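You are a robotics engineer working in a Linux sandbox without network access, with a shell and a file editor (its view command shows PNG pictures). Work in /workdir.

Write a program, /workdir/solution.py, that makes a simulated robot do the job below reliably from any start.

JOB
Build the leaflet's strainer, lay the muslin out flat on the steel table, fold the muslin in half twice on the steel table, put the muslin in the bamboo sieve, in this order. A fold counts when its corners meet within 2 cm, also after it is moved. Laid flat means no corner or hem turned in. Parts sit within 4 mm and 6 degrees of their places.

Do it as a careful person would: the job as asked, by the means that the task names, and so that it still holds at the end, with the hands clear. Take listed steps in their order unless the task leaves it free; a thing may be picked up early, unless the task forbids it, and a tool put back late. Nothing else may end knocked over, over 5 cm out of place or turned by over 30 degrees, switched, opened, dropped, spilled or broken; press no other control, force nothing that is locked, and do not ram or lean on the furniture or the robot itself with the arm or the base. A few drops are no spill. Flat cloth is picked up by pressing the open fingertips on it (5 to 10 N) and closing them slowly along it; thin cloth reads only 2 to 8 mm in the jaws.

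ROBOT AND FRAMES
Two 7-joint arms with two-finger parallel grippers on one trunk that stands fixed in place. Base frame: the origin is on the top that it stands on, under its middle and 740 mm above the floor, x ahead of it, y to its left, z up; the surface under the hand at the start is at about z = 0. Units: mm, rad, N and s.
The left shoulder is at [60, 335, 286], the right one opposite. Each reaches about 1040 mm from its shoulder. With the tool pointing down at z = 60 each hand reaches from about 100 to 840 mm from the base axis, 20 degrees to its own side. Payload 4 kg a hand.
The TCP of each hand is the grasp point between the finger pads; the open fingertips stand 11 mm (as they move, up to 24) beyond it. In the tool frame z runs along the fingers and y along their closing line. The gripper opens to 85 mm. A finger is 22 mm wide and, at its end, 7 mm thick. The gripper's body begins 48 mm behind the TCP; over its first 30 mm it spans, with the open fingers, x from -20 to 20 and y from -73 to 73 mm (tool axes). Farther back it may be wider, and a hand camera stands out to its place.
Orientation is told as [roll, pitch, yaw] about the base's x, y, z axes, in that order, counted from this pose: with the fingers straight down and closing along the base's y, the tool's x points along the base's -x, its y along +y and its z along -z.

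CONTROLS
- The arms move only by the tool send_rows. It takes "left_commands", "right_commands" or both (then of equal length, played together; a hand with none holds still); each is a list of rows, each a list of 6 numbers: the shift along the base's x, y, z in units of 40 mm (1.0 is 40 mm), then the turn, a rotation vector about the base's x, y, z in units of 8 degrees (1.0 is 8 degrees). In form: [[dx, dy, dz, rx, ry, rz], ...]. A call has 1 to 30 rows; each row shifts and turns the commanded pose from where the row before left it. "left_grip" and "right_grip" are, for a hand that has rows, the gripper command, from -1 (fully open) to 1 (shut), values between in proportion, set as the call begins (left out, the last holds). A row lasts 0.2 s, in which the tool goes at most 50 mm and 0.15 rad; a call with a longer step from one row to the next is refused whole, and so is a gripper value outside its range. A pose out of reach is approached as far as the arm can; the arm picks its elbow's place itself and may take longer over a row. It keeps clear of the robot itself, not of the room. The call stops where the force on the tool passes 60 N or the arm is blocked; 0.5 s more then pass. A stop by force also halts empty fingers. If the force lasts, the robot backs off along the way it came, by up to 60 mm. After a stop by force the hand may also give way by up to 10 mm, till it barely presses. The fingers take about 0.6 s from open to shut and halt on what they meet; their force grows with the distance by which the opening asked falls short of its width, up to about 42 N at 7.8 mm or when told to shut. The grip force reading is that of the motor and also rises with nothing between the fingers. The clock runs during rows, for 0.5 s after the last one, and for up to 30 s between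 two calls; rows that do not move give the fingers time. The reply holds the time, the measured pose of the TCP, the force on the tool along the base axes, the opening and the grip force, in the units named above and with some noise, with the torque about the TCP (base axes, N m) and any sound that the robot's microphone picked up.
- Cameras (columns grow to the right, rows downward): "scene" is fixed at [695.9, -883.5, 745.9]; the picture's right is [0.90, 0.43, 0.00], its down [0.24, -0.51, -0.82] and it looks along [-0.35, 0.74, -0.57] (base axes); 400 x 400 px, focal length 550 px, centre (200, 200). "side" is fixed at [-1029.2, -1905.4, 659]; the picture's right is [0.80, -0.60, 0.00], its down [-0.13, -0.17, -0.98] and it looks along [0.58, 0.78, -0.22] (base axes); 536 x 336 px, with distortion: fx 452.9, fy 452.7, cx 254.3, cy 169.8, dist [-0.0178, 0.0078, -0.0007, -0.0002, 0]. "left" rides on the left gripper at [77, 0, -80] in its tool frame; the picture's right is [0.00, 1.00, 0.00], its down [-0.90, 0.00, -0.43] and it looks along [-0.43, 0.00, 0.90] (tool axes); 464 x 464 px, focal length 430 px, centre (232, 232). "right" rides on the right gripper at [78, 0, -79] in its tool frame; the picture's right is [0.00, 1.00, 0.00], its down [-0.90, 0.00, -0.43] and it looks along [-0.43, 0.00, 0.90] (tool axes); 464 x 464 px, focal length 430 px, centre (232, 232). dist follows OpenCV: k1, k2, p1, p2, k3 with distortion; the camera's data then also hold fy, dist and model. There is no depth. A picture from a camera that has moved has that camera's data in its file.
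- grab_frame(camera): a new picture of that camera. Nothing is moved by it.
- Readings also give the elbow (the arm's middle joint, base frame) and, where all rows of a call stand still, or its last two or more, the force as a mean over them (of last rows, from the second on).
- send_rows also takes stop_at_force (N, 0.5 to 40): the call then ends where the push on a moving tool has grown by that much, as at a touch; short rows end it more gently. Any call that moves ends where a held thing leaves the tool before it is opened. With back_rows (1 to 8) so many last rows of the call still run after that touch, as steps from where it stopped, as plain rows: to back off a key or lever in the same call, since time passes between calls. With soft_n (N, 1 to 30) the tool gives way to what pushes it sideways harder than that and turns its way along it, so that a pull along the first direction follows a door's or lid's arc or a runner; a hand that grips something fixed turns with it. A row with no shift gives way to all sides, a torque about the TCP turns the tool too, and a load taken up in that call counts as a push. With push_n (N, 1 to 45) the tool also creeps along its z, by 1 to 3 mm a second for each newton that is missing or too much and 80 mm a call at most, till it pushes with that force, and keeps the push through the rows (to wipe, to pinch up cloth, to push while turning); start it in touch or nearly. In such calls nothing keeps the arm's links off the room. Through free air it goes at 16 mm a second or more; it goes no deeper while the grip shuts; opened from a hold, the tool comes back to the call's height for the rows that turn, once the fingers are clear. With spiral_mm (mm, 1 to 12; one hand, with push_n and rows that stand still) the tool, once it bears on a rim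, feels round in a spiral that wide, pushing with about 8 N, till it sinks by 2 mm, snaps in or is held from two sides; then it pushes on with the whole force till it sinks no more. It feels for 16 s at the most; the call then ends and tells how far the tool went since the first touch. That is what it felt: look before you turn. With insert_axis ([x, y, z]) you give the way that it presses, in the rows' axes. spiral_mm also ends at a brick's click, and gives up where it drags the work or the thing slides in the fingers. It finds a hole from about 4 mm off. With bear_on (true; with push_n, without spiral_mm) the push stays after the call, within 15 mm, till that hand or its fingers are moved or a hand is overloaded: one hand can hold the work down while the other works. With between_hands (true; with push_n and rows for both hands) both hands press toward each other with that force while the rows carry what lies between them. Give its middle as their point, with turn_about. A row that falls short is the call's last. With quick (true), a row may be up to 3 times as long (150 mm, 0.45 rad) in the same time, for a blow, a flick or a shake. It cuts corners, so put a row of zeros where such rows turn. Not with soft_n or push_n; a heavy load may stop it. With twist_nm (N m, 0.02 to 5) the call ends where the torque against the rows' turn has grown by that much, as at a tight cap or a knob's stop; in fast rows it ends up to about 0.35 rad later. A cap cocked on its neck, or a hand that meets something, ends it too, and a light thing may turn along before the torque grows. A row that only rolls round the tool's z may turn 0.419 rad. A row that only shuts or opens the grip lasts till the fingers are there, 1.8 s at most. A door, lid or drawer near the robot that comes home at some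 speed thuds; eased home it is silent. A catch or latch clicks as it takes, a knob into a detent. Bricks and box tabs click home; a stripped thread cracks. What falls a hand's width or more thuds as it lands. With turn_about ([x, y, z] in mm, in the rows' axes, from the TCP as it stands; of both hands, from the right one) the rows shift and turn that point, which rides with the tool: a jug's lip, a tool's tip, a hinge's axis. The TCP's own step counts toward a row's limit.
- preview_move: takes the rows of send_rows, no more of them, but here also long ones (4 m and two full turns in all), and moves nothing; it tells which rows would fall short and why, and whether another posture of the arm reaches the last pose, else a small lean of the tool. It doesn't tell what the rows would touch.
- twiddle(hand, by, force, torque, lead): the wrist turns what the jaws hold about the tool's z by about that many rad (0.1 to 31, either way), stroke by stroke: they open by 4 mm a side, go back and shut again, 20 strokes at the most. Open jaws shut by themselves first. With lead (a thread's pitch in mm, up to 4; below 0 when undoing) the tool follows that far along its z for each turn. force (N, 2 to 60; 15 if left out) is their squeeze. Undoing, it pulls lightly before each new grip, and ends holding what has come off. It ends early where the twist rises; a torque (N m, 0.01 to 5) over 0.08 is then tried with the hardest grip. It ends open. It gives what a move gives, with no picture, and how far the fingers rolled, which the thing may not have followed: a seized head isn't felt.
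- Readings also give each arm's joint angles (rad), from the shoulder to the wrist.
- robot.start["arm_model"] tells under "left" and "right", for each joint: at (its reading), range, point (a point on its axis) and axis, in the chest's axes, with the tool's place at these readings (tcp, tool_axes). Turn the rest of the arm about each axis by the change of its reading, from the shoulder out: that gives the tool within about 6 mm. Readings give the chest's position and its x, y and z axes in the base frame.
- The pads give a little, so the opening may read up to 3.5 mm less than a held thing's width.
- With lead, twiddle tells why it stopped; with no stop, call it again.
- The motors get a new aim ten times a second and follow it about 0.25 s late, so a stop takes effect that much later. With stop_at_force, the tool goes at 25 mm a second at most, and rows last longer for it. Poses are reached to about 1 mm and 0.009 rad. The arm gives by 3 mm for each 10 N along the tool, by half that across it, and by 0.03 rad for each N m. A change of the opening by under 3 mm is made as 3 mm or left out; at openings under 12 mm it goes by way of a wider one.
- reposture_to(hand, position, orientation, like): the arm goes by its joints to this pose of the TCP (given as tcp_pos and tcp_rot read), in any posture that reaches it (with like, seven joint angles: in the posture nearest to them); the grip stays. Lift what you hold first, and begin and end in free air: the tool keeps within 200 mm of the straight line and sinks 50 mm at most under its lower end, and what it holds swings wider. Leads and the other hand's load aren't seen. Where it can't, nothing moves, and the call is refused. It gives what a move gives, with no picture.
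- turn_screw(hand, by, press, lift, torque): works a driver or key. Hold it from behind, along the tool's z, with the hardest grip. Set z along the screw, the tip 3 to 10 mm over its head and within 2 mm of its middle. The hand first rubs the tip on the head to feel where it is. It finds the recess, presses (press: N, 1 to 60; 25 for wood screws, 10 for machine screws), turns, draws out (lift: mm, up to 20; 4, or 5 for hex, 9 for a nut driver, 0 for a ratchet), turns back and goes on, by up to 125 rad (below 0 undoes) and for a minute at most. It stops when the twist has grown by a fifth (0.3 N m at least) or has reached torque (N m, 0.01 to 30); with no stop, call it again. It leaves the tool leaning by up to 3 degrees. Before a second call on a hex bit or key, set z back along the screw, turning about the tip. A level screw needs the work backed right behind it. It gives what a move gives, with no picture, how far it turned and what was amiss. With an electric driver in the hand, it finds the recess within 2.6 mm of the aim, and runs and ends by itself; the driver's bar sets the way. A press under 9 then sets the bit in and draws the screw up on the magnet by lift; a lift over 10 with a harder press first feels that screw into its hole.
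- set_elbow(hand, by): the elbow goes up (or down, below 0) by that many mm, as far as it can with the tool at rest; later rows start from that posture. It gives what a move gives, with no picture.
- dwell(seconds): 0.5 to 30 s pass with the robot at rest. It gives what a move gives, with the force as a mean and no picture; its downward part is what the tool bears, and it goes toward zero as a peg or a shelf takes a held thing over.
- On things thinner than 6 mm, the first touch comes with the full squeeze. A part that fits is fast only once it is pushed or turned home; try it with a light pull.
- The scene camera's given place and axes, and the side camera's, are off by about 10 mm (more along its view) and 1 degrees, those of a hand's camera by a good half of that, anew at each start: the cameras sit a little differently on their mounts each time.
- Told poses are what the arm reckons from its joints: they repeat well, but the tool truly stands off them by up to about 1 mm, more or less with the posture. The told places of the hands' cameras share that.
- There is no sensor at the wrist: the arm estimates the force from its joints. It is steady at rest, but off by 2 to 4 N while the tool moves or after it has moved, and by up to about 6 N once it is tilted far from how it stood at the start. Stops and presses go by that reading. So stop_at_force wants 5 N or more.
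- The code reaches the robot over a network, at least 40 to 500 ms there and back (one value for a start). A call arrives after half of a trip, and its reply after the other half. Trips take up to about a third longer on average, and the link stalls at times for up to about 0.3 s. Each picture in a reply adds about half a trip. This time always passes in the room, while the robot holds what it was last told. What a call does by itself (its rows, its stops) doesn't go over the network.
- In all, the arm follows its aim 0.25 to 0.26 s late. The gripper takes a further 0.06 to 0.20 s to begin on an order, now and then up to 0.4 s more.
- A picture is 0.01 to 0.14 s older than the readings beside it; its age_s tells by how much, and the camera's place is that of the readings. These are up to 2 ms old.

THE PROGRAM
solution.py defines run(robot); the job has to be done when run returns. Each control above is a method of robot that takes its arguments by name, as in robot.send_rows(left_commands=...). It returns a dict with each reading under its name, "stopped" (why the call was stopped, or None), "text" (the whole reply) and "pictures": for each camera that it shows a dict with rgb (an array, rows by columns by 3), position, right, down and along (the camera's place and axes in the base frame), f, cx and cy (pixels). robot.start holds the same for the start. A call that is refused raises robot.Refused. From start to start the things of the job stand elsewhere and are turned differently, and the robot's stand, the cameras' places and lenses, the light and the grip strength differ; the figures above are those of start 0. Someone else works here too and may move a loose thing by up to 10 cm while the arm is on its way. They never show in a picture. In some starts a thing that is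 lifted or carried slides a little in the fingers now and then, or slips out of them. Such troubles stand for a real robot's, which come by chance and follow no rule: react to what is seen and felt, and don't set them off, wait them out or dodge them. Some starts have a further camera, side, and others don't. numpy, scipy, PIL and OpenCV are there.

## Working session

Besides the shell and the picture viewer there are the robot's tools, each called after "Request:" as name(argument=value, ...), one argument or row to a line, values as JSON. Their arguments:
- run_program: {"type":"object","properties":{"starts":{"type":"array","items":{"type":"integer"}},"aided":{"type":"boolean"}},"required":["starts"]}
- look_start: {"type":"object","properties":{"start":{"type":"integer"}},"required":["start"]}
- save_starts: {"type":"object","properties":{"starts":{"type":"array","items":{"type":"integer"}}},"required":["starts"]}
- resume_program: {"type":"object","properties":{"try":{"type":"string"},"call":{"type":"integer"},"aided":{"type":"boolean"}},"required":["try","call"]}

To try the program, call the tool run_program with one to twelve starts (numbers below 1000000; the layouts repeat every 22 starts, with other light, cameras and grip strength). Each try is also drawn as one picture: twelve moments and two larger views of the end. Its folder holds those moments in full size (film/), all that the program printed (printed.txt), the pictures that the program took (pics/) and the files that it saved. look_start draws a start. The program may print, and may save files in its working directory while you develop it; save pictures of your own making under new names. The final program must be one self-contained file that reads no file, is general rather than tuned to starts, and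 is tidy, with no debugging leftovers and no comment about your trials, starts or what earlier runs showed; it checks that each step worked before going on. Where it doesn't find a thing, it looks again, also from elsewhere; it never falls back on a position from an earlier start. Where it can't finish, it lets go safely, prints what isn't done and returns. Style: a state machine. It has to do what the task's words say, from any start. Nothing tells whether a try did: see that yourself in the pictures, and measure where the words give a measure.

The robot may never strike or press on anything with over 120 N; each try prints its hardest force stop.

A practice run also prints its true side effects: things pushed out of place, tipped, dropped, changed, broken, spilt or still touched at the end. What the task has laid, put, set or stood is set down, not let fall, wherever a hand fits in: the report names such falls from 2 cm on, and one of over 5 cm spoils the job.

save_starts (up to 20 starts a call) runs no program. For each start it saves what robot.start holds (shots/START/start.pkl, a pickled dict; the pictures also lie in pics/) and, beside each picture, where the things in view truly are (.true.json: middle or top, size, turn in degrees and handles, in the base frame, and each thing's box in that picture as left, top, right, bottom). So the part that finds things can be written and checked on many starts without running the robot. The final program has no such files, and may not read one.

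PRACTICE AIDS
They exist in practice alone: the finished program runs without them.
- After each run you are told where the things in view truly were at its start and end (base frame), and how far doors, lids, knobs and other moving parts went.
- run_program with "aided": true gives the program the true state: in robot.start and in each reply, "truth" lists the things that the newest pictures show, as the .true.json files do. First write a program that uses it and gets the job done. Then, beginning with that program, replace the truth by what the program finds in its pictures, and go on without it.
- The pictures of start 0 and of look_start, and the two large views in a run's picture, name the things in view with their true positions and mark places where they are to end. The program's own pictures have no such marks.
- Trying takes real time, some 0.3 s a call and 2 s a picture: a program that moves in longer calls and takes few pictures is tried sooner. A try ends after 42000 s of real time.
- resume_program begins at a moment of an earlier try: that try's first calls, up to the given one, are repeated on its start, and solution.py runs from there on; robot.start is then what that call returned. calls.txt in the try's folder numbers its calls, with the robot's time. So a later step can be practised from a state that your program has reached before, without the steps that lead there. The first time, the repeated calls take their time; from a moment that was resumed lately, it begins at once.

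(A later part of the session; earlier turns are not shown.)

View /workdir/tmp/v.png

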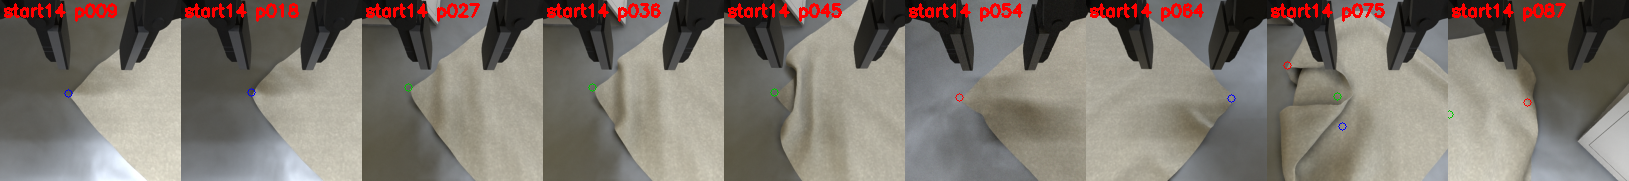

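```bash
cd /workdir && ls && wc -l src/* && cat src/10_geometry.py src/40_motion.py
```

```text
log.txt
parts
pics
runs
shots
solution.py
src
start0
tmp
tools
  101 src/10_geometry.py
  298 src/20_vision.py
  112 src/30_outline.py
  284 src/40_motion.py
  241 src/50_strainer.py
  383 src/60_muslin.py
   27 src/shim.py
   15 src/x_build.py
 1461 total
"""Builds the strainer, spreads the muslin, folds it twice and lays it in the sieve.

Lengths are in mm and angles in degrees, in the base frame. A pose is an array
[x, y, z, yaw, pitch, roll]; for a thing, x, y, z is the middle of its underside.
"""
import itertools
from dataclasses import dataclass, field
from functools import cached_property
from typing import Callable

import cv2
import numpy as np
from scipy.ndimage import gaussian_filter1d
from scipy.optimize import least_squares
from scipy.signal import find_peaks
from scipy.spatial.transform import Rotation

HANDS = ("left", "right")
OTHER = {"left": "right", "right": "left"}
SIDE = {"left": 1, "right": -1}


class Setback(Exception):
    """A step did not work, but may be tried again."""


# ---------------------------------------------------------------- geometry

def pose(x=0.0, y=0.0, z=0.0, yaw=0.0, pitch=0.0, roll=0.0):
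    return np.array([x, y, z, yaw, pitch, roll], float)


def axes_of(p):
    """The rotation matrix of a pose."""
    (cy, cp, cr), (sy, sp, sr) = np.cos(np.radians(p[3:])), np.sin(np.radians(p[3:]))
    return np.array([[cy * cp, cy * sp * sr - sy * cr, cy * sp * cr + sy * sr],
                     [sy * cp, sy * sp * sr + cy * cr, sy * sp * cr - cy * sr],
                     [-sp, cp * sr, cp * cr]])


def to_base(p, points):
    return np.asarray(points, float) @ axes_of(p).T + p[:3]


def to_local(p, points):
    return (np.asarray(points, float) - p[:3]) @ axes_of(p)


def pose_from(place, axes, yaw_near):
    roll, pitch, yaw = Rotation.from_matrix(axes).as_euler("xyz", degrees=True)
    return pose(*place, yaw_near + wrap(yaw - yaw_near), pitch, roll)


def placed(frame, local):
    """A pose that is given in this frame, in the base frame."""
    return pose_from(to_base(frame, local[:3]), axes_of(frame) @ axes_of(local), frame[3] + local[3])


def seen_from(frame, p):
    """A pose that is given in the base frame, in this frame."""
    return pose_from(to_local(frame, p[:3]), axes_of(frame).T @ axes_of(p), p[3] - frame[3])


def wrap(angle, period=360.0):
    return (angle + period / 2) % period - period / 2


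def length(v):
    return np.linalg.norm(v, axis=-1)


def unit(v):
    v = np.asarray(v, float)
    return v / (length(v)[..., None] + 1e-9)


def heading(v):
    return np.degrees(np.arctan2(v[1], v[0]))


def direction(angle):
    return np.array([np.cos(np.radians(angle)), np.sin(np.radians(angle))])


def across(v):
    """A vector of the plane, turned a quarter to the left."""
    return np.stack([-v[..., 1], v[..., 0]], axis=-1)


def at_height(points, z):
    points = np.asarray(points, float)[..., :2]
    return np.concatenate([points, np.broadcast_to(z, points.shape[:-1])[..., None]], axis=-1)


def box_corners(box):
    return np.array(list(itertools.product(*box)), float)


def between(a, b, count):
    """So many evenly spaced poses after a, up to b."""
    return a + np.multiply.outer(np.arange(1, count + 1) / count, b - a)


# ---------------------------------------------------------------- room and reach

SHOULDER = {hand: np.array([60.0, 335.0 * SIDE[hand], 286.0]) for hand in HANDS}
UPPER_ARM, FOREARM, HAND_LENGTH = 421, 314, 310
WIDE_OPEN = 85
PARKED = {"left": pose(400, 420, 320, 150), "right": pose(400, -440, 320, 210)}


def hand_balls(p, opening):
    """Balls (x, y, z, radius) that fill a hand, its camera and its wrist."""
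    finger = opening / 2
    balls = [(-78, 0, 100, 20), (45, 0, 105, 24), (0, 0, 125, 40), (0, 0, 175, 38), (0, 0, 225, 38),
             (0, 0, 275, 48), (0, 0, 310, 55)]
    for side in (-1, 1):
        balls += [(-55, 28 * side, 155, 26), (0, 48 * side, 72, 22), (0, (finger + 18) * side, 32, 17),
                  (0, (finger + 2) * side, -6, 10)]
    balls = np.array(balls, float)
    return np.column_stack([to_base(p, balls[:, :3]), balls[:, 3]])


def gap(balls, others):
    return (length(balls[:, None, :3] - others[:, :3]) - balls[:, None, 3] - others[:, 3]).min()


def wrist_of(hand, p):
    """Where the wrist is, from the shoulder."""
    return to_base(p, [0, 0, HAND_LENGTH]) - SHOULDER[hand]


def unwound(hand, p):
    """The pose with its yaw counted within the one turn that the wrist can make."""
    bearing = heading(wrist_of(hand, p))
    return pose(*p[:3], bearing + (p[3] - bearing) % 360, *p[4:])


def forearm_to(wrist):
    """The forearm's direction, with the elbow up."""
    reach = length(wrist)
    bend = np.clip((FOREARM ** 2 + reach ** 2 - UPPER_ARM ** 2) / (2 * FOREARM * reach), -1, 1)
    slope = np.arcsin(wrist[2] / reach) - np.arccos(bend)
    return np.append(unit(wrist[:2]) * np.cos(slope), np.sin(slope))


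def arm_balls(hand, p, opening):
    """Balls that fill an arm and its hand."""
    wrist = wrist_of(hand, p)
    elbow = wrist - FOREARM * forearm_to(wrist)
    points = np.vstack([between(wrist, elbow, 4), between(elbow, 0.5 * elbow, 2)])
    return np.vstack([hand_balls(p, opening), np.column_stack([points + SHOULDER[hand], np.full(len(points), 55)])])


def strain(hand, p):
    """0 where the arm takes this pose with ease, 1 or more at its limits."""
    wrist = wrist_of(hand, p)
    reach, out = length(wrist), length(wrist[:2])
    kink = np.degrees(np.arccos(np.clip(-forearm_to(wrist) @ axes_of(p)[:, 2], -1, 1)))
    twist = abs(p[3] - heading(wrist) - 180)
    return max(0.0, (300 - reach) / 45, (reach - 680) / 42, (270 - out) / 110, (kink - 95) / 20,
               (twist - 140) / 30, (abs(heading(wrist)) - 80) / 30)


class Room:
    """What the hands have to keep clear of."""

    POSTS = ((0, 0, 62, 120), (0, 0, 35, 800), (60, 330, 50, 340), (60, -330, 50, 340))  # x, y, radius, height

    def __init__(self):
        self.wall, self.right_edge, self.left_edge = np.inf, -np.inf, np.inf
        self.things = []

    def distances(self, points, ignore=()):
        """From each point to the nearest obstacle other than the table top."""
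        nearest = self.wall - points[:, 0]
        for x, y, radius, height in self.POSTS:
            nearest = np.minimum(nearest, np.maximum(length(points[:, :2] - [x, y]) - radius, points[:, 2] - height))
        for thing in self.things:
            if thing not in ignore:
                local = to_local(thing.pose, points)
                for low, high in np.transpose(thing.shape.boxes, (0, 2, 1)):
                    beyond = np.maximum(low - local, local - high)
                    nearest = np.minimum(nearest, length(np.maximum(beyond, 0)) + np.minimum(beyond.max(axis=1), 0))
        return nearest

    def solids(self):
        """The corners of everything that may block a view."""
        ring = direction(np.arange(0, 360, 30)).T
        posts = [np.vstack([at_height([x, y] + radius * ring, z) for z in (0, min(height, 340))])
                 for x, y, radius, height in self.POSTS]
        return posts + [thing.solids(4)[0] for thing in self.things]

    def clearance(self, balls, ignore=()):
        return (self.distances(balls[:, :3], ignore) - balls[:, 3]).min()


def find_way(start, goal, clear, moving):
    """Waypoints for a pair of hands: straight, else over the top, else where branches from both ends meet."""
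    if clear(start, goal):
        return [goal]
    trees = [[start]], [[goal]]
    for rise in (0, 70, 150):
        up, over = start.copy(), goal.copy()
        up[:, 2] = over[:, 2] = np.maximum(start, goal)[:, 2] + rise * moving[:, 0]
        if clear(start, up) and clear(goal, over):
            if clear(up, over):
                return [up, over, goal]
            trees[0].append([start, up])
            trees[1].append([goal, over])
    chance = np.random.default_rng(0)
    for k in range(2500):
        near, far = trees[k % 2], trees[1 - k % 2]
        branch = near[int(len(near) * chance.random() ** 2)]
        stride = chance.normal(size=(2, 6)) * pose(70, 70, 60, 25) * chance.random()
        node = branch[-1] + chance.random((2, 6)) ** 3 * (far[0][0] - branch[-1]) + moving * stride
        if clear(branch[-1], node):
            near.append(branch + [node])
            other = min(far, key=lambda other: length(other[-1] - node).sum() * (1 + chance.random()))
            if clear(node, other[-1]):
                way, kept = (near[-1] + other[::-1])[::1 - 2 * (k % 2)], [0]
                while kept[-1] < len(way) - 1:
                    reached = (j for j in range(len(way) - 1, kept[-1] + 1, -1) if clear(way[kept[-1]], way[j]))
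                    kept.append(next(reached, kept[-1] + 1))
                return [way[j] for j in kept[1:]]
    return None


def eye_pose(target, distance, yaw, tilt=0.0):
    """The hand's pose in which its camera looks at the target, so far tilted from straight down."""
    p = pose(yaw=yaw, pitch=25.5 - tilt)
    p[:3] = to_base(pose(*target, yaw, -tilt), [0, 0, distance]) - axes_of(p) @ [-77, 0, 80]
    return p


# ---------------------------------------------------------------- the arms

class Slipped(Setback):
    """What a hand held has left it."""


class Arms:
    def __init__(self, robot, room):
        self.robot, self.room = robot, room
        self.readings = robot.start
        self.mounts = {hand: pose() for hand in HANDS}
        self.casts = {}
        self.last_yaw = {hand: 180.0 for hand in HANDS}

    def pose(self, hand):
        roll, pitch, yaw = np.degrees(self.readings[hand + "_tcp_rot"])
        yaw = self.last_yaw[hand] + wrap(yaw - self.last_yaw[hand])
        return pose(*self.readings[hand + "_tcp_pos"], yaw, pitch, roll)

    def opening(self, hand):
        return self.readings[hand + "_gripper_width"]

    def force(self, hand):
        return np.array(self.readings[hand + "_contact_force"], float)

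    def balls(self, hand):
        return hand_balls(self.pose(hand), self.opening(hand))

    def play(self, paths, grips=None, **options):
        """Takes the hands through their poses, one a row. Tells whether a touch ended it early."""
        rows = {}
        for hand, path in paths.items():
            path = np.vstack([self.pose(hand), path])
            turns = Rotation.from_matrix([axes_of(b) @ axes_of(a).T for a, b in zip(path, path[1:])])
            rows[hand] = np.hstack([np.diff(path[:, :3], axis=0) / 40, turns.as_rotvec(degrees=True) / 8])
        options.update({hand + "_grip": 1 - 2 * opening / WIDE_OPEN for hand, opening in (grips or {}).items()})
        for first in range(0, max(map(len, rows.values())), 30):
            commands = {hand + "_commands": rows[hand][first:first + 30].tolist() for hand in rows}
            self.readings = self.robot.send_rows(**commands, **options)
            self.last_yaw.update({hand: path[first:first + 30][-1][3] for hand, path in paths.items()})
            stopped = self.readings["stopped"]
            if stopped:
                self.last_yaw.update({hand: unwound(hand, self.pose(hand))[3] for hand in paths})
                if "left the tool" in stopped:
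                    raise Slipped(stopped)
                if not options.keys() & {"stop_at_force", "spiral_mm"}:
                    raise Setback(stopped)
                return True
        return False

    def move(self, routes, step=45.0, grips=None, rest=1, **options):
        """Moves each hand in straight lines through its pose or poses, `step` mm a row."""
        routes = {hand: np.vstack([self.pose(hand), route]) for hand, route in routes.items()}
        paths = {hand: [] for hand in routes}
        for k in range(1, max(map(len, routes.values()))):
            legs = {hand: route[[min(k - 1, len(route) - 1), min(k, len(route) - 1)]] for hand, route in routes.items()}
            count = max(max(length((b - a)[:3]) / step, length((b - a)[3:]) / 7.5) for a, b in legs.values())
            for hand, (a, b) in legs.items():
                paths[hand].extend(between(a, b, int(count) + 1))
        return self.play({hand: path + path[-1:] * rest for hand, path in paths.items()}, grips, **options)

    def shift(self, hands, by, **options):
        return self.move({hand: self.pose(hand) + pose(*by) for hand in hands}, **options)

    def grip(self, hands, opening, **options):
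        self.shift(hands, (0, 0, 0), grips={hand: opening for hand in hands}, **{"rest": 0, **options})

    def route(self, goals, opening=None, load=None, ignore=()):
        """For each of these hands, the poses by which it gets to its goal in the clear, with the balls of its load."""
        start = np.array([self.pose(hand) for hand in HANDS])
        goal = np.array([goals.get(hand, p) for hand, p in zip(HANDS, start)])

        def trouble(pair):
            bodies, values = [], []
            for hand, p in zip(HANDS, pair):
                balls = arm_balls(hand, p, opening if hand in goals and opening else self.opening(hand))
                if hand in goals and load is not None:
                    balls = np.vstack([balls, np.column_stack([to_base(p, load[:, :3]), load[:, 3]])])
                if hand in goals:
                    values += [15 - self.room.clearance(balls, ignore), 70 - (balls[:, 2] - balls[:, 3]).min(),
                               30 * (strain(hand, p) - 0.9)]
                bodies.append(balls)
            return np.array(values + [20 - gap(*bodies)])

        limits = np.maximum(np.maximum(trouble(start), trouble(goal)), 0) + 2

        def clear(a, b):
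            pairs = between(a, b, int(length(b - a).max() / 20) + 1)
            return all((trouble(pair) < limits).all() for pair in itertools.chain(pairs[::-5], pairs))

        way = find_way(start, goal, clear, np.array([[hand in goals] for hand in HANDS]))
        if way is None:
            raise Setback("there is no clear way for the hands")
        return {hand: [pair[HANDS.index(hand)] for pair in way] for hand in goals}

    def travel(self, goals, opening=None):
        """Takes empty hands through free air, and straightens an arm whose elbow has drifted on the way."""
        grips = None if opening is None else {hand: opening for hand in goals}
        self.move(self.route(goals, opening), grips=grips, rest=2)
        for hand, goal in goals.items():
            awry = abs(self.readings[hand + "_joint angles"][2]) > 0.9 or length(self.pose(hand) - goal) > 8
            balls = self.balls(hand)
            if awry and goal[2] > 200 and min(self.room.clearance(balls), gap(balls, self.balls(OTHER[hand]))) > 90:
                self.reposture(hand, goal)
        self.check_arrival(goals)

    def check_arrival(self, goals):
        for hand, goal in goals.items():
            if length(self.pose(hand) - goal) > 8:
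                raise Setback(f"the {hand} hand fell short of its place")

    def reposture(self, hand, p):
        """Goes to a pose in free air, with the elbow up and the wrist unwound."""
        bearing = heading(wrist_of(hand, p))
        like = [-SIDE[hand] * np.radians(bearing), 0.2, 0, 1.6, 0, 1.3, -SIDE[hand] * np.radians(p[3] - bearing - 180)]
        self.readings = self.robot.reposture_to(hand=hand, position=p[:3].tolist(), like=[float(v) for v in like],
                                                orientation=np.radians(wrap(p[:2:-1])).tolist())
        self.last_yaw[hand] = p[3]

    def park(self, *hands):
        away = {hand: PARKED[hand] for hand in hands if length(self.pose(hand) - PARKED[hand]) > 8}
        if away:
            self.travel(away)

    def viewpoint(self, hand, target, distance, yaws=range(0, 360, 30), tilts=(0, 12, 25)):
        """The easiest of these poses for looking at the target. The first of the tilts is preferred."""
        def cost(p):
            balls = hand_balls(p, WIDE_OPEN)
            tight = max(0, 30 - self.room.clearance(balls), 50 - gap(balls, self.balls(OTHER[hand])))
            return (3 * strain(hand, p) ** 2 + tight / 10 + abs(p[3] - self.pose(hand)[3]) / 400
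                    + abs(p[4] - poses[0][4]) / 60)

        poses = [unwound(hand, eye_pose(target, distance, yaw, tilt)) for tilt in tilts for yaw in yaws]
        return min(poses, key=cost)

    def look(self, hand):
        picture = self.robot.grab_frame(camera=hand)["pictures"][hand]
        view = View(picture, hand, self.mounts[hand], self.casts.get(hand))
        for box in finger_boxes(self.opening(hand)):
            view.hide(to_base(self.pose(hand), box_corners(box)))
        for *centre, radius in self.balls(OTHER[hand]):
            view.hide(centre + box_corners([(-radius, radius)] * 3) @ view.told_axes.T)
        return view

    def look_from(self, viewpoints):
        self.travel(viewpoints, WIDE_OPEN)
        return [self.look(hand) for hand in viewpoints]

    def look_at(self, hand, *where, **how):
        return self.look_from({hand: self.viewpoint(hand, *where, **how)})[0]
```

```bash
cd /workdir && cat src/60_muslin.py
```

```text
# ---------------------------------------------------------------- the muslin

SIEVE_WALLS = Shape("sieve", tuple(box for wall in ((99, 108), (-108, -99))
                                  for box in ((wall, (-108, 108), (0, 42)), ((-108, 108), wall, (0, 42)))), 90)
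HEM = 315            # the muslin's side
FINGERTIPS = 24      # how far the shut fingertips stand beyond the grasp point
PINCH_OPENING = 36
HANGING_HEIGHT, LAYING_RUN = 330, 390
STYLE = dict(turn=90, inset=16, steps=(0,), push=9)


def holding(tip):
    """The hand's pose in which its fingertips have this pose, with their lowest edge at its height."""
    edge = np.abs(axes_of(tip)[2, :2]) @ [11, 8]
    return pose(*to_base(tip, [0, 0, FINGERTIPS]) + [0, 0, edge], *tip[3:])


def fingertips(p):
    return to_base(p, [0, 0, -FINGERTIPS])[:2]


def awkwardness(room, poses):
    """Near 0 where the hands take these poses with ease and in the clear, over 1 at the limit."""
    cost, bodies = 0.0, []
    for hand, p in poses.items():
        balls = arm_balls(hand, p, PINCH_OPENING)
        radii = balls[:, 3]
        free = np.minimum(room.distances(balls[:, :3]), np.where(radii > 10, balls[:, 2], np.inf)) - radii
        cost += strain(hand, p) ** 4 + 7 * max(0, 1 - (free / np.clip(1.3 * radii - 5, 12, 32)).min()) ** 2
        bodies.append(balls)
    if len(poses) > 1:
        crossed = (poses["right"] - poses["left"])[1]
        cost += (max(0, 35 - gap(*bodies)) / 18) ** 2 + (max(0, crossed) / 200) ** 2
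    return cost


def plan_course(room, stations, limit=np.inf, give=(45, 45, 35), pinching=True):
    """Leans the hands to suit, at each of these poses of their fingertips. Gives the cost and the hands' poses.

    `give` is the yaw, pitch and roll that cost as much as a pose at the limit.
    """
    hands = list(stations[0])
    leans, worst, course = np.zeros((len(hands), 6)), 0.0, []
    for station in stations:
        def poses(leans):
            return {hand: holding(station[hand] + lean) for hand, lean in zip(hands, leans)}

        def cost(leans, before=leans):
            return awkwardness(room, poses(leans)) + ((np.vstack([leans, leans - before])[:, 3:] / give) ** 2).sum() / 3

        changes = [way * change.reshape(-1, 6) for j, change in enumerate(np.eye(leans.size)) for way in (6, -6)
                   if j % 6 == 4 or (j % 6 > 2 and (course or not pinching))]
        least, improving = cost(leans), True
        while improving and least > 0.02:
            improving = False
            for change in changes:
                while (value := cost(leans + change)) < least - 0.003:
                    least, leans, improving = value, leans + change, True
        course.append(poses(leans))
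        on_the_way = zip(*(between(course[-2:][0][hand], course[-1][hand], 4) for hand in hands))
        worst = max(worst, least, *(awkwardness(room, dict(zip(hands, pair))) for pair in on_the_way))
        if worst > limit:
            return np.inf, None
    return worst, course


# Which hand takes the left end of a line of cloth, and how each is turned to it.
TWO_HANDED = list(itertools.product((HANDS, HANDS[::-1]), itertools.product((90, 270), repeat=2)))


def plan_line(room, lines, limit=3.0, holds=TWO_HANDED, **options):
    """The easiest way to hold a line of cloth by its ends and take it through these places: cost, hold and course.

    Each place is the pose of the line's middle, with the line along its y, and the line's length.
    """
    best = np.inf, None, None
    for hold in holds:
        stations = [{} for _ in lines]
        for side, hand, yaw in zip((1, -1), *hold):
            tips = [placed(middle, pose(0, side * span / 2, 0, yaw)) for middle, span in lines]
            for station, tip in zip(stations, tips):
                station[hand] = tip + unwound(hand, tips[0]) - tips[0]
        cost, course = plan_course(room, stations, min(limit, best[0]), **options)
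        if course:
            best = cost, hold, course
    return best


def side_of(box, k):
    """The pose of the middle of a box's side, facing inwards, that side's length and the box's depth."""
    a, b, _, far = np.roll(box, -k, axis=0)
    return pose(*(a + b) / 2, 0, heading(far - a)), length(b - a), length(far - a)


def folding(box, k, F):
    """The way of side k of the box over to the opposite side, and on past it."""
    side, width, depth = side_of(box, k)
    run = depth - F['bite'] - F['short']
    arc = [(0, 0, -F['roll'] / F['tilt'])] + [(ahead * run, rise * run, tilt) for ahead, rise, tilt in ((0.04, 0.09, 0), (0.25, 0.29, 0), (0.48, F['arc'], 0.2), (0.7, 0.8 * F['arc'], 0.6))]
    arc += [(run - 30, 38 + F['z'], 1), (run, F['z'], 1), (run + F['sweep'], F['z'] + F['rise'], 1)]
    return [(placed(side, pose(F['bite'] - F['opening'] / 2 + ahead, 0, z, 0, F['tilt'] * tilt)),
             width - 2 * F['side'] - F['slack'] * (z > 0)) for ahead, z, tilt in arc]


def stowing(box, k, sieve, turn, F):
    """The way of side k of the folded muslin up and into the sieve, where it trails the rest behind it."""
    side, width, depth = side_of(box, k)
    floor = pose(*sieve[:2], sieve[2] + 4, side[3] + wrap(sieve[3] + turn - side[3]))
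    end = F['inset'] - depth / 2
    lift = [placed(side, pose(F['inset'] + ahead, 0, z, 0, -F['roll'] * (z == 0))) for ahead, z in ((0, 0), (4, 45), (50, 130), (90, 190))]
    lay = [placed(floor, pose(end + behind, 0, z, 0, -tilt)) for behind, z, tilt in
           ((158 - F['inset'], 225, 0), (158 - F['inset'], 160 - F['inset'], 0), (70, 95, 0), (20, 42, F['tilt'] / 2), (0, F['z'], F['tilt']))]
    carry = between(lift[-1], lay[0], 4)[:-1]
    carry[:, 2] = lay[0][2]
    return [(p, width - 2 * F['side'] - F['slack'] * (p[2] > 0)) for p in lift + list(carry) + lay]


def trailing(start, end, drop, clear=0):
    """The way of a line of cloth up till the rest hangs free, and down to its end so that the rest trails behind it."""
    end = pose(*end[:3], start[3] + wrap(end[3] - start[3]))
    lift = [start + pose(z=z) for z in (0, 40, drop + 20)]
    lay = [placed(end, pose(-behind, 0, z)) for behind, z in ((drop + 50, drop + 20 + clear), (drop + 25, drop - 5), (drop / 2, drop / 2 + 15), (18, 35), (0, 8))]
    carry = between(lift[-1], lay[0], 1 + int(length(lay[0] - lift[-1]) / 120))[:-1]
    carry[:, 2] = lay[0][2]
    return lift + list(carry) + lay


def lanes_in(room):
    """For each direction of laying, the cost and the best place for the open muslin's middle."""
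    middles = Grid((220, -60), (460, 300), 10).points.reshape(-1, 2)
    rim = np.array([p for p in itertools.product(np.linspace(-HEM / 2, HEM / 2, 9), repeat=2) if HEM / 2 in np.abs(p)])
    lanes = []
    for angle in range(0, 360, 15):
        def crowding(points, z, margin):
            points = middles[:, None] + points @ axes_of(pose(yaw=angle))[:2, :2].T
            free = room.distances(at_height(points, z).reshape(-1, 3)).reshape(len(middles), -1)
            return (np.maximum(margin - np.minimum(free, room.left_edge - points[..., 1]).min(axis=1), 0) / 45) ** 2

        costs = (crowding(rim, 10, 50) + crowding(rim, 160, 110) + crowding(rim - [LAYING_RUN - HEM, 0], 10, 25)
                 + (length(middles - [340, 40]) / 300) ** 2)
        lanes.append((costs.min(), angle, middles[costs.argmin()]))
    return lanes


def laying(sides, yaws, span, angle, middle):
    """The fingertips' poses from where the muslin hangs free to where it lies."""
    end = HEM / 2 - 12
    return [{hand: pose(*middle + ahead * direction(angle) + side * span / 2 * direction(angle + 90), z, yaws[hand])
             for hand, side in sides.items()}
            for ahead, z in ((end - LAYING_RUN, HANGING_HEIGHT), (end - 200, 155), (end - 45, 25), (end, 5))]


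def hem_cost(outline, a, b):
    """Low where the outline between two tips looks like a whole hem between two corners."""
    span = length(b.place - a.place)
    bulge = (outline.stretch(a, b) - a.place) @ -across(unit(b.place - a.place))
    return (max(HEM - 10 - span, 4 * (span - HEM - 5), 0) / 100 + bulge.max() / 30 - bulge.min() / 100
            + sum(max(tip.angle - 92, (tip.angle - 92) / 6) for tip in (a, b)) / 40)


class Muslin:
    """Spreads, folds and carries the muslin with both hands."""

    def __init__(self, arms, room):
        self.arms, self.room = arms, room
        self.lanes = lanes_in(room)
        self.place = min(self.lanes)[2]
        self.outline = None

    def glance(self, place, turn=35):
        """A view from each hand, looking back towards the robot, where the steel mirrors least."""
        return self.arms.look_from({
            hand: self.arms.viewpoint(hand, at_height(place + [-15, 50 * SIDE[hand]], 0), 560,
                                      [180 + turn * SIDE[hand]], (20, 28)) for hand in HANDS})

    def look(self):
        """Finds the whole outline."""
        views, place = [], self.place
        for elsewhere in ((330, -60), (330, 260), (200, 60)):
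            views += self.glance(np.clip(place, (230, -90), (420, 170)))
            self.outline = find_cloth(views, self.room)
            if self.outline is not None and len(self.outline.hidden) < 12:
                break
            place = elsewhere if self.outline is None else self.outline.hidden.mean(axis=0)
        if self.outline is None:
            raise Setback("the muslin is not in view on the table")
        self.place = self.outline.middle
        note('LOOK', len(views), int(self.outline.area), self.outline.size, self.place, true('muslin'))
        return self.outline

    def follow(self, course, step=30, **options):
        self.arms.move({hand: [poses[hand] for poses in course] for hand in course[0]}, step=step, **options)
        self.arms.check_arrival(course[-1])

    def hover(self, poses, opening):
        self.arms.travel({hand: p + pose(z=85) for hand, p in poses.items()}, opening)

    def pinch(self, poses):
        """Presses the open fingertips on the cloth and closes them along it."""
        arms, hands = self.arms, list(poses)
        arms.move({hand: p + pose(z=6) for hand, p in poses.items()}, step=20, rest=2)
        arms.shift(hands, (0, 0, 0), rest=7, push_n=STYLE['push'])
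        note('pressed', [(arms.pose(h)[2] - poses[h][2], arms.force(h)[2]) for h in hands])
        arms.grip(hands, 0, push_n=STYLE['push'])
        note('closed', [(arms.pose(h)[2] - poses[h][2], arms.force(h)[2]) for h in hands])
        note('pinched', [arms.opening(h) for h in hands])
        self.snap('held')
        self.check_hold(hands)

    def hems(self, poses, outward, expected, reach):
        """How far beyond each hand's fingertips, if they had these poses, its camera sees the cloth end."""
        found = {}
        for hand, p in poses.items():
            view, inward = self.arms.look(hand), unit(fingertips(poses[OTHER[hand]]) - fingertips(p))
            beyond = (hem_beyond(view, fingertips(p) + expected * outward + aside * inward, outward, reach) for aside in (0, 15, 30, 45))
            found[hand] = next((distance for distance in beyond if distance is not None), None)
        return found

    def check_hold(self, hands):
        if min(map(self.arms.opening, hands)) < 0.4:
            raise Slipped("the muslin is not between the fingers")

    def let_go(self, hands):
        self.arms.grip(hands, PINCH_OPENING)
        self.arms.shift(hands, (0, 0, 70), step=20, rest=0)

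    def plan_laying(self, a, b):
        """The easiest way to lift the muslin by two tips and lay it out behind them."""
        facing, first_span = heading(b.place - a.place) - 90, length(b.place - a.place) - 25
        best, plan = min(self.lanes)[0] + 2, None
        for extra, angle, middle in sorted((cost + abs(wrap(angle - facing)) / 300, angle, middle)
                                           for cost, angle, middle in self.lanes):
            turn = wrap(angle - facing)
            for hands, flips in itertools.product((HANDS, HANDS[::-1]), itertools.product((0, 180), repeat=2)):
                if extra + 0.15 > best:
                    break
                sides, pinch, yaws = dict(zip(hands, (-1, 1))), {}, {}
                for hand, tip, flip in zip(hands, (a, b), flips):
                    outward = heading(tip.outward)
                    pinch[hand] = unwound(hand, pose(*tip.place - STYLE['inset'] * tip.outward, 0, outward + STYLE['turn'] + flip))
                    yaws[hand] = pinch[hand][3] + turn + wrap(facing + 45 * sides[hand] - outward) / 2
                lay = laying(sides, yaws, HEM - 25, angle, middle)
                start, goal = (a.place + b.place) / 2, np.mean([p[:2] for p in lay[0].values()], axis=0)
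                carry = [{hand: pose(*start + done * (goal - start) + side * first_span / 2 * direction(facing + 90 + done * turn),
                                     HANGING_HEIGHT, pinch[hand][3] + done * (yaws[hand] - pinch[hand][3]))
                          for hand, side in sides.items()} for done in np.linspace(0, 1, 2 + int(abs(turn) / 35))]
                lift = {hand: p + pose(z=100) for hand, p in pinch.items()}
                cost, course = plan_course(self.room, [pinch, lift] + carry + lay, min(1.5, best - extra))
                if course:
                    best, plan = cost + extra, (course[:-len(lay)], sides, yaws, angle, middle)
        return best, plan

    def stretch(self, sides, angle):
        """Draws the hands apart till the cloth between them is taut. Gives how far apart they are then."""
        arms = self.arms
        outward = {hand: side * direction(angle + 90) for hand, side in sides.items()}

        def span():
            return sum(to_base(arms.pose(hand), [0, 0, -FINGERTIPS])[:2] @ way for hand, way in outward.items())

        def pull():
            return -np.mean([arms.force(hand)[:2] @ way for hand, way in outward.items()])

        slack = pull()
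        for _ in range(4):
            wide = {hand: arms.pose(hand) + pose(*way * (HEM + 30 - span()) / 2) for hand, way in outward.items()}
            stopped = arms.move(wide, step=3, stop_at_force=7)
            note('stretch', stopped, span(), slack, pull(), [arms.opening(h) for h in HANDS])
            if not stopped or pull() - slack > 3:
                break
        self.check_hold(HANDS)
        return span() - 8

    def spread(self):
        """Lifts the muslin by the two tips likeliest to be the ends of a hem, stretches it and lays it out."""
        outline = self.outline
        pairs = [(hem_cost(outline, a, b), a, b) for a, b in itertools.permutations(outline.tips, 2)
                 if length(a.place - b.place) > 130]
        for c, a, b in sorted(pairs, key=lambda pair: pair[0]):
            cost, plan = self.plan_laying(a, b)
            note('PAIR', c, a.place, a.angle, b.place, b.angle, 'cost', cost, plan and plan[3:])
            if plan:
                break
        else:
            raise Setback("no two tips of the muslin are within reach")
        course, sides, yaws, angle, self.place = plan
        self.pinch(course[0])
        self.follow(course[1:], step=40)
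        span = self.stretch(sides, angle)
        if STYLE.get('snap'): self.arms.robot.grab_frame(camera='scene'); note('hanging', true('muslin'))
        self.follow(plan_course(self.room, laying(sides, yaws, span, angle, self.place), pinching=False)[1])
        self.let_go(HANDS)

    def smooth(self, start, end, anchor):
        """Holds the cloth down at the anchor, and strokes it from start to end with the other hand."""
        arms, best, plan = self.arms, 1.5, None
        for (stroker, holder), flip, yaw in itertools.product((HANDS, HANDS[::-1]), (90, 270), (180, 120, 240)):
            hold, first = unwound(holder, pose(*anchor, 0, yaw)), unwound(stroker, pose(*start, 0, heading(end - start) + flip))
            cost, course = plan_course(self.room, [{holder: hold, stroker: first + pose(*done * (end - start))} for done in (0, 1)], best)
            if course:
                best, plan = cost, (stroker, holder, course)
        if plan is None:
            raise Setback("a corner of the muslin is out of reach")
        stroker, holder, (first, last) = plan
        arms.travel({hand: p + pose(z=60) for hand, p in first.items()}, 0)
        arms.move({hand: p + pose(z=3) for hand, p in first.items()}, step=20)
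        arms.shift(HANDS, (0, 0, 0), push_n=7)
        note('stroke', best, stroker, arms.pose(stroker), arms.force(stroker), arms.force(holder))
        raised = pose(z=arms.pose(stroker)[2] - first[stroker][2] + STYLE['stroke'])
        arms.move({stroker: [first[stroker] + raised, last[stroker] + raised]}, step=8)
        note(arms.pose(stroker), arms.force(stroker))
        arms.shift(HANDS, (0, 0, 60), step=30)
        if STYLE.get('snap'): arms.look(stroker); note(true('muslin'))

    def snap(self, name):
        if STYLE.get('snap'): [self.arms.look(h) for h in HANDS]; note(name, true('muslin'))

    def fold(self, sides, F):
        plans = {k: plan_line(self.room, folding(self.outline.box, k, F), give=(25, 35, 35)) for k in sides}
        k = min(plans, key=lambda k: plans[k][0])
        cost, hold, course = plans[k]
        note('FOLD', cost, k, hold, self.outline.box[k], F, course and course[-2])
        if course is None:
            raise Setback("the muslin's corners are out of reach")
        way = direction(side_of(self.outline.box, k)[0][3])
        self.hover(course[0], F['opening'])
        hems = self.hems(course[0], -way, F['bite'] - F['opening'] / 2, 20); note('near hems', hems)
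        self.pinch({hand: p + pose(*-way * hems[hand]) for hand, p in course[0].items()})
        self.follow(course[1:-2], step=18)
        hems = self.hems(course[-2], way, F['short'], 25); note('far hems', hems, true('muslin'))
        course = [{hand: p + pose(*way * (hems[hand] or 0)) for hand, p in poses.items()} for poses in course]
        self.follow(course[-2:-1], step=10)
        self.snap('down')
        self.arms.grip(HANDS, F['open'])
        self.follow(course[-1:], step=8)
        self.arms.shift(HANDS, (0, 0, 60), step=20)
        self.snap('up')
        self.open_side = side_of(self.outline.box, k + 2)[0]

    def stow(self, sieve, F):
        box = self.outline.box
        k = min(range(4), key=lambda k: abs(wrap(side_of(box, k)[0][3] - self.open_side[3] - F['by'])))
        plans = [plan_line(self.room, stowing(box, k, sieve.pose, turn, F), give=(25, 35, 35), limit=F['limit']) for turn in range(0, 360, 90)]
        cost, hold, course = min(plans, key=lambda plan: plan[0])
        note('STOW', [p[0] for p in plans], hold, course and course[-1])
        if course is None:
            raise Setback("the folded muslin is out of reach")
        way = direction(side_of(box, k)[0][3])
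        self.hover(course[0], F['opening'])
        hems = self.hems(course[0], -way, F['inset'], 20); note('near hems', hems)
        self.pinch({hand: p + pose(*-way * hems[hand]) for hand, p in course[0].items()})
        self.follow(course[1:-4], step=25)
        self.arms.robot.grab_frame(camera='scene'); note('hanging', true('muslin'))
        self.follow(course[-4:], step=15)
        self.snap('down')
        self.arms.grip(HANDS, F['open'])
        self.arms.shift(HANDS, (0, 0, 90), step=15)
        self.snap('up')

    def halve(self, sides, F):
        plans = {}
        for k in sides:
            side, width, depth = side_of(self.outline.box, k)
            start = placed(side, pose(depth / 2))
            drop = depth / 2 - F['opening'] / 2
            end = placed(pose(*F['to'], 0, F.get('yaw', start[3])), pose(drop - depth / 4))
            plans[k] = plan_line(self.room, [(p, width - 2 * F['side'] - F['slack'] * (p[2] > 0)) for p in trailing(start, end, drop)], give=(25, 35, 35))
        k = min(plans, key=lambda k: plans[k][0])
        cost, hold, course = plans[k]
        note('HALVE', cost, side_of(self.outline.box, k), hold, F, course and course[0])
        if course is None:
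            raise Setback("the muslin is out of reach")
        self.hover(course[0], F['opening'])
        self.pinch(course[0])
        self.follow(course[1:-4], step=25)
        self.arms.robot.grab_frame(camera='scene'); note('hanging', true('muslin'))
        self.follow(course[-4:], step=15)
        self.arms.grip(HANDS, F['open'])
        self.arms.shift(HANDS, (0, 0, 60), step=15)
        self.snap('up')
        self.open_side = pose(yaw=F.get('yaw', side_of(self.outline.box, k)[0][3]))
```

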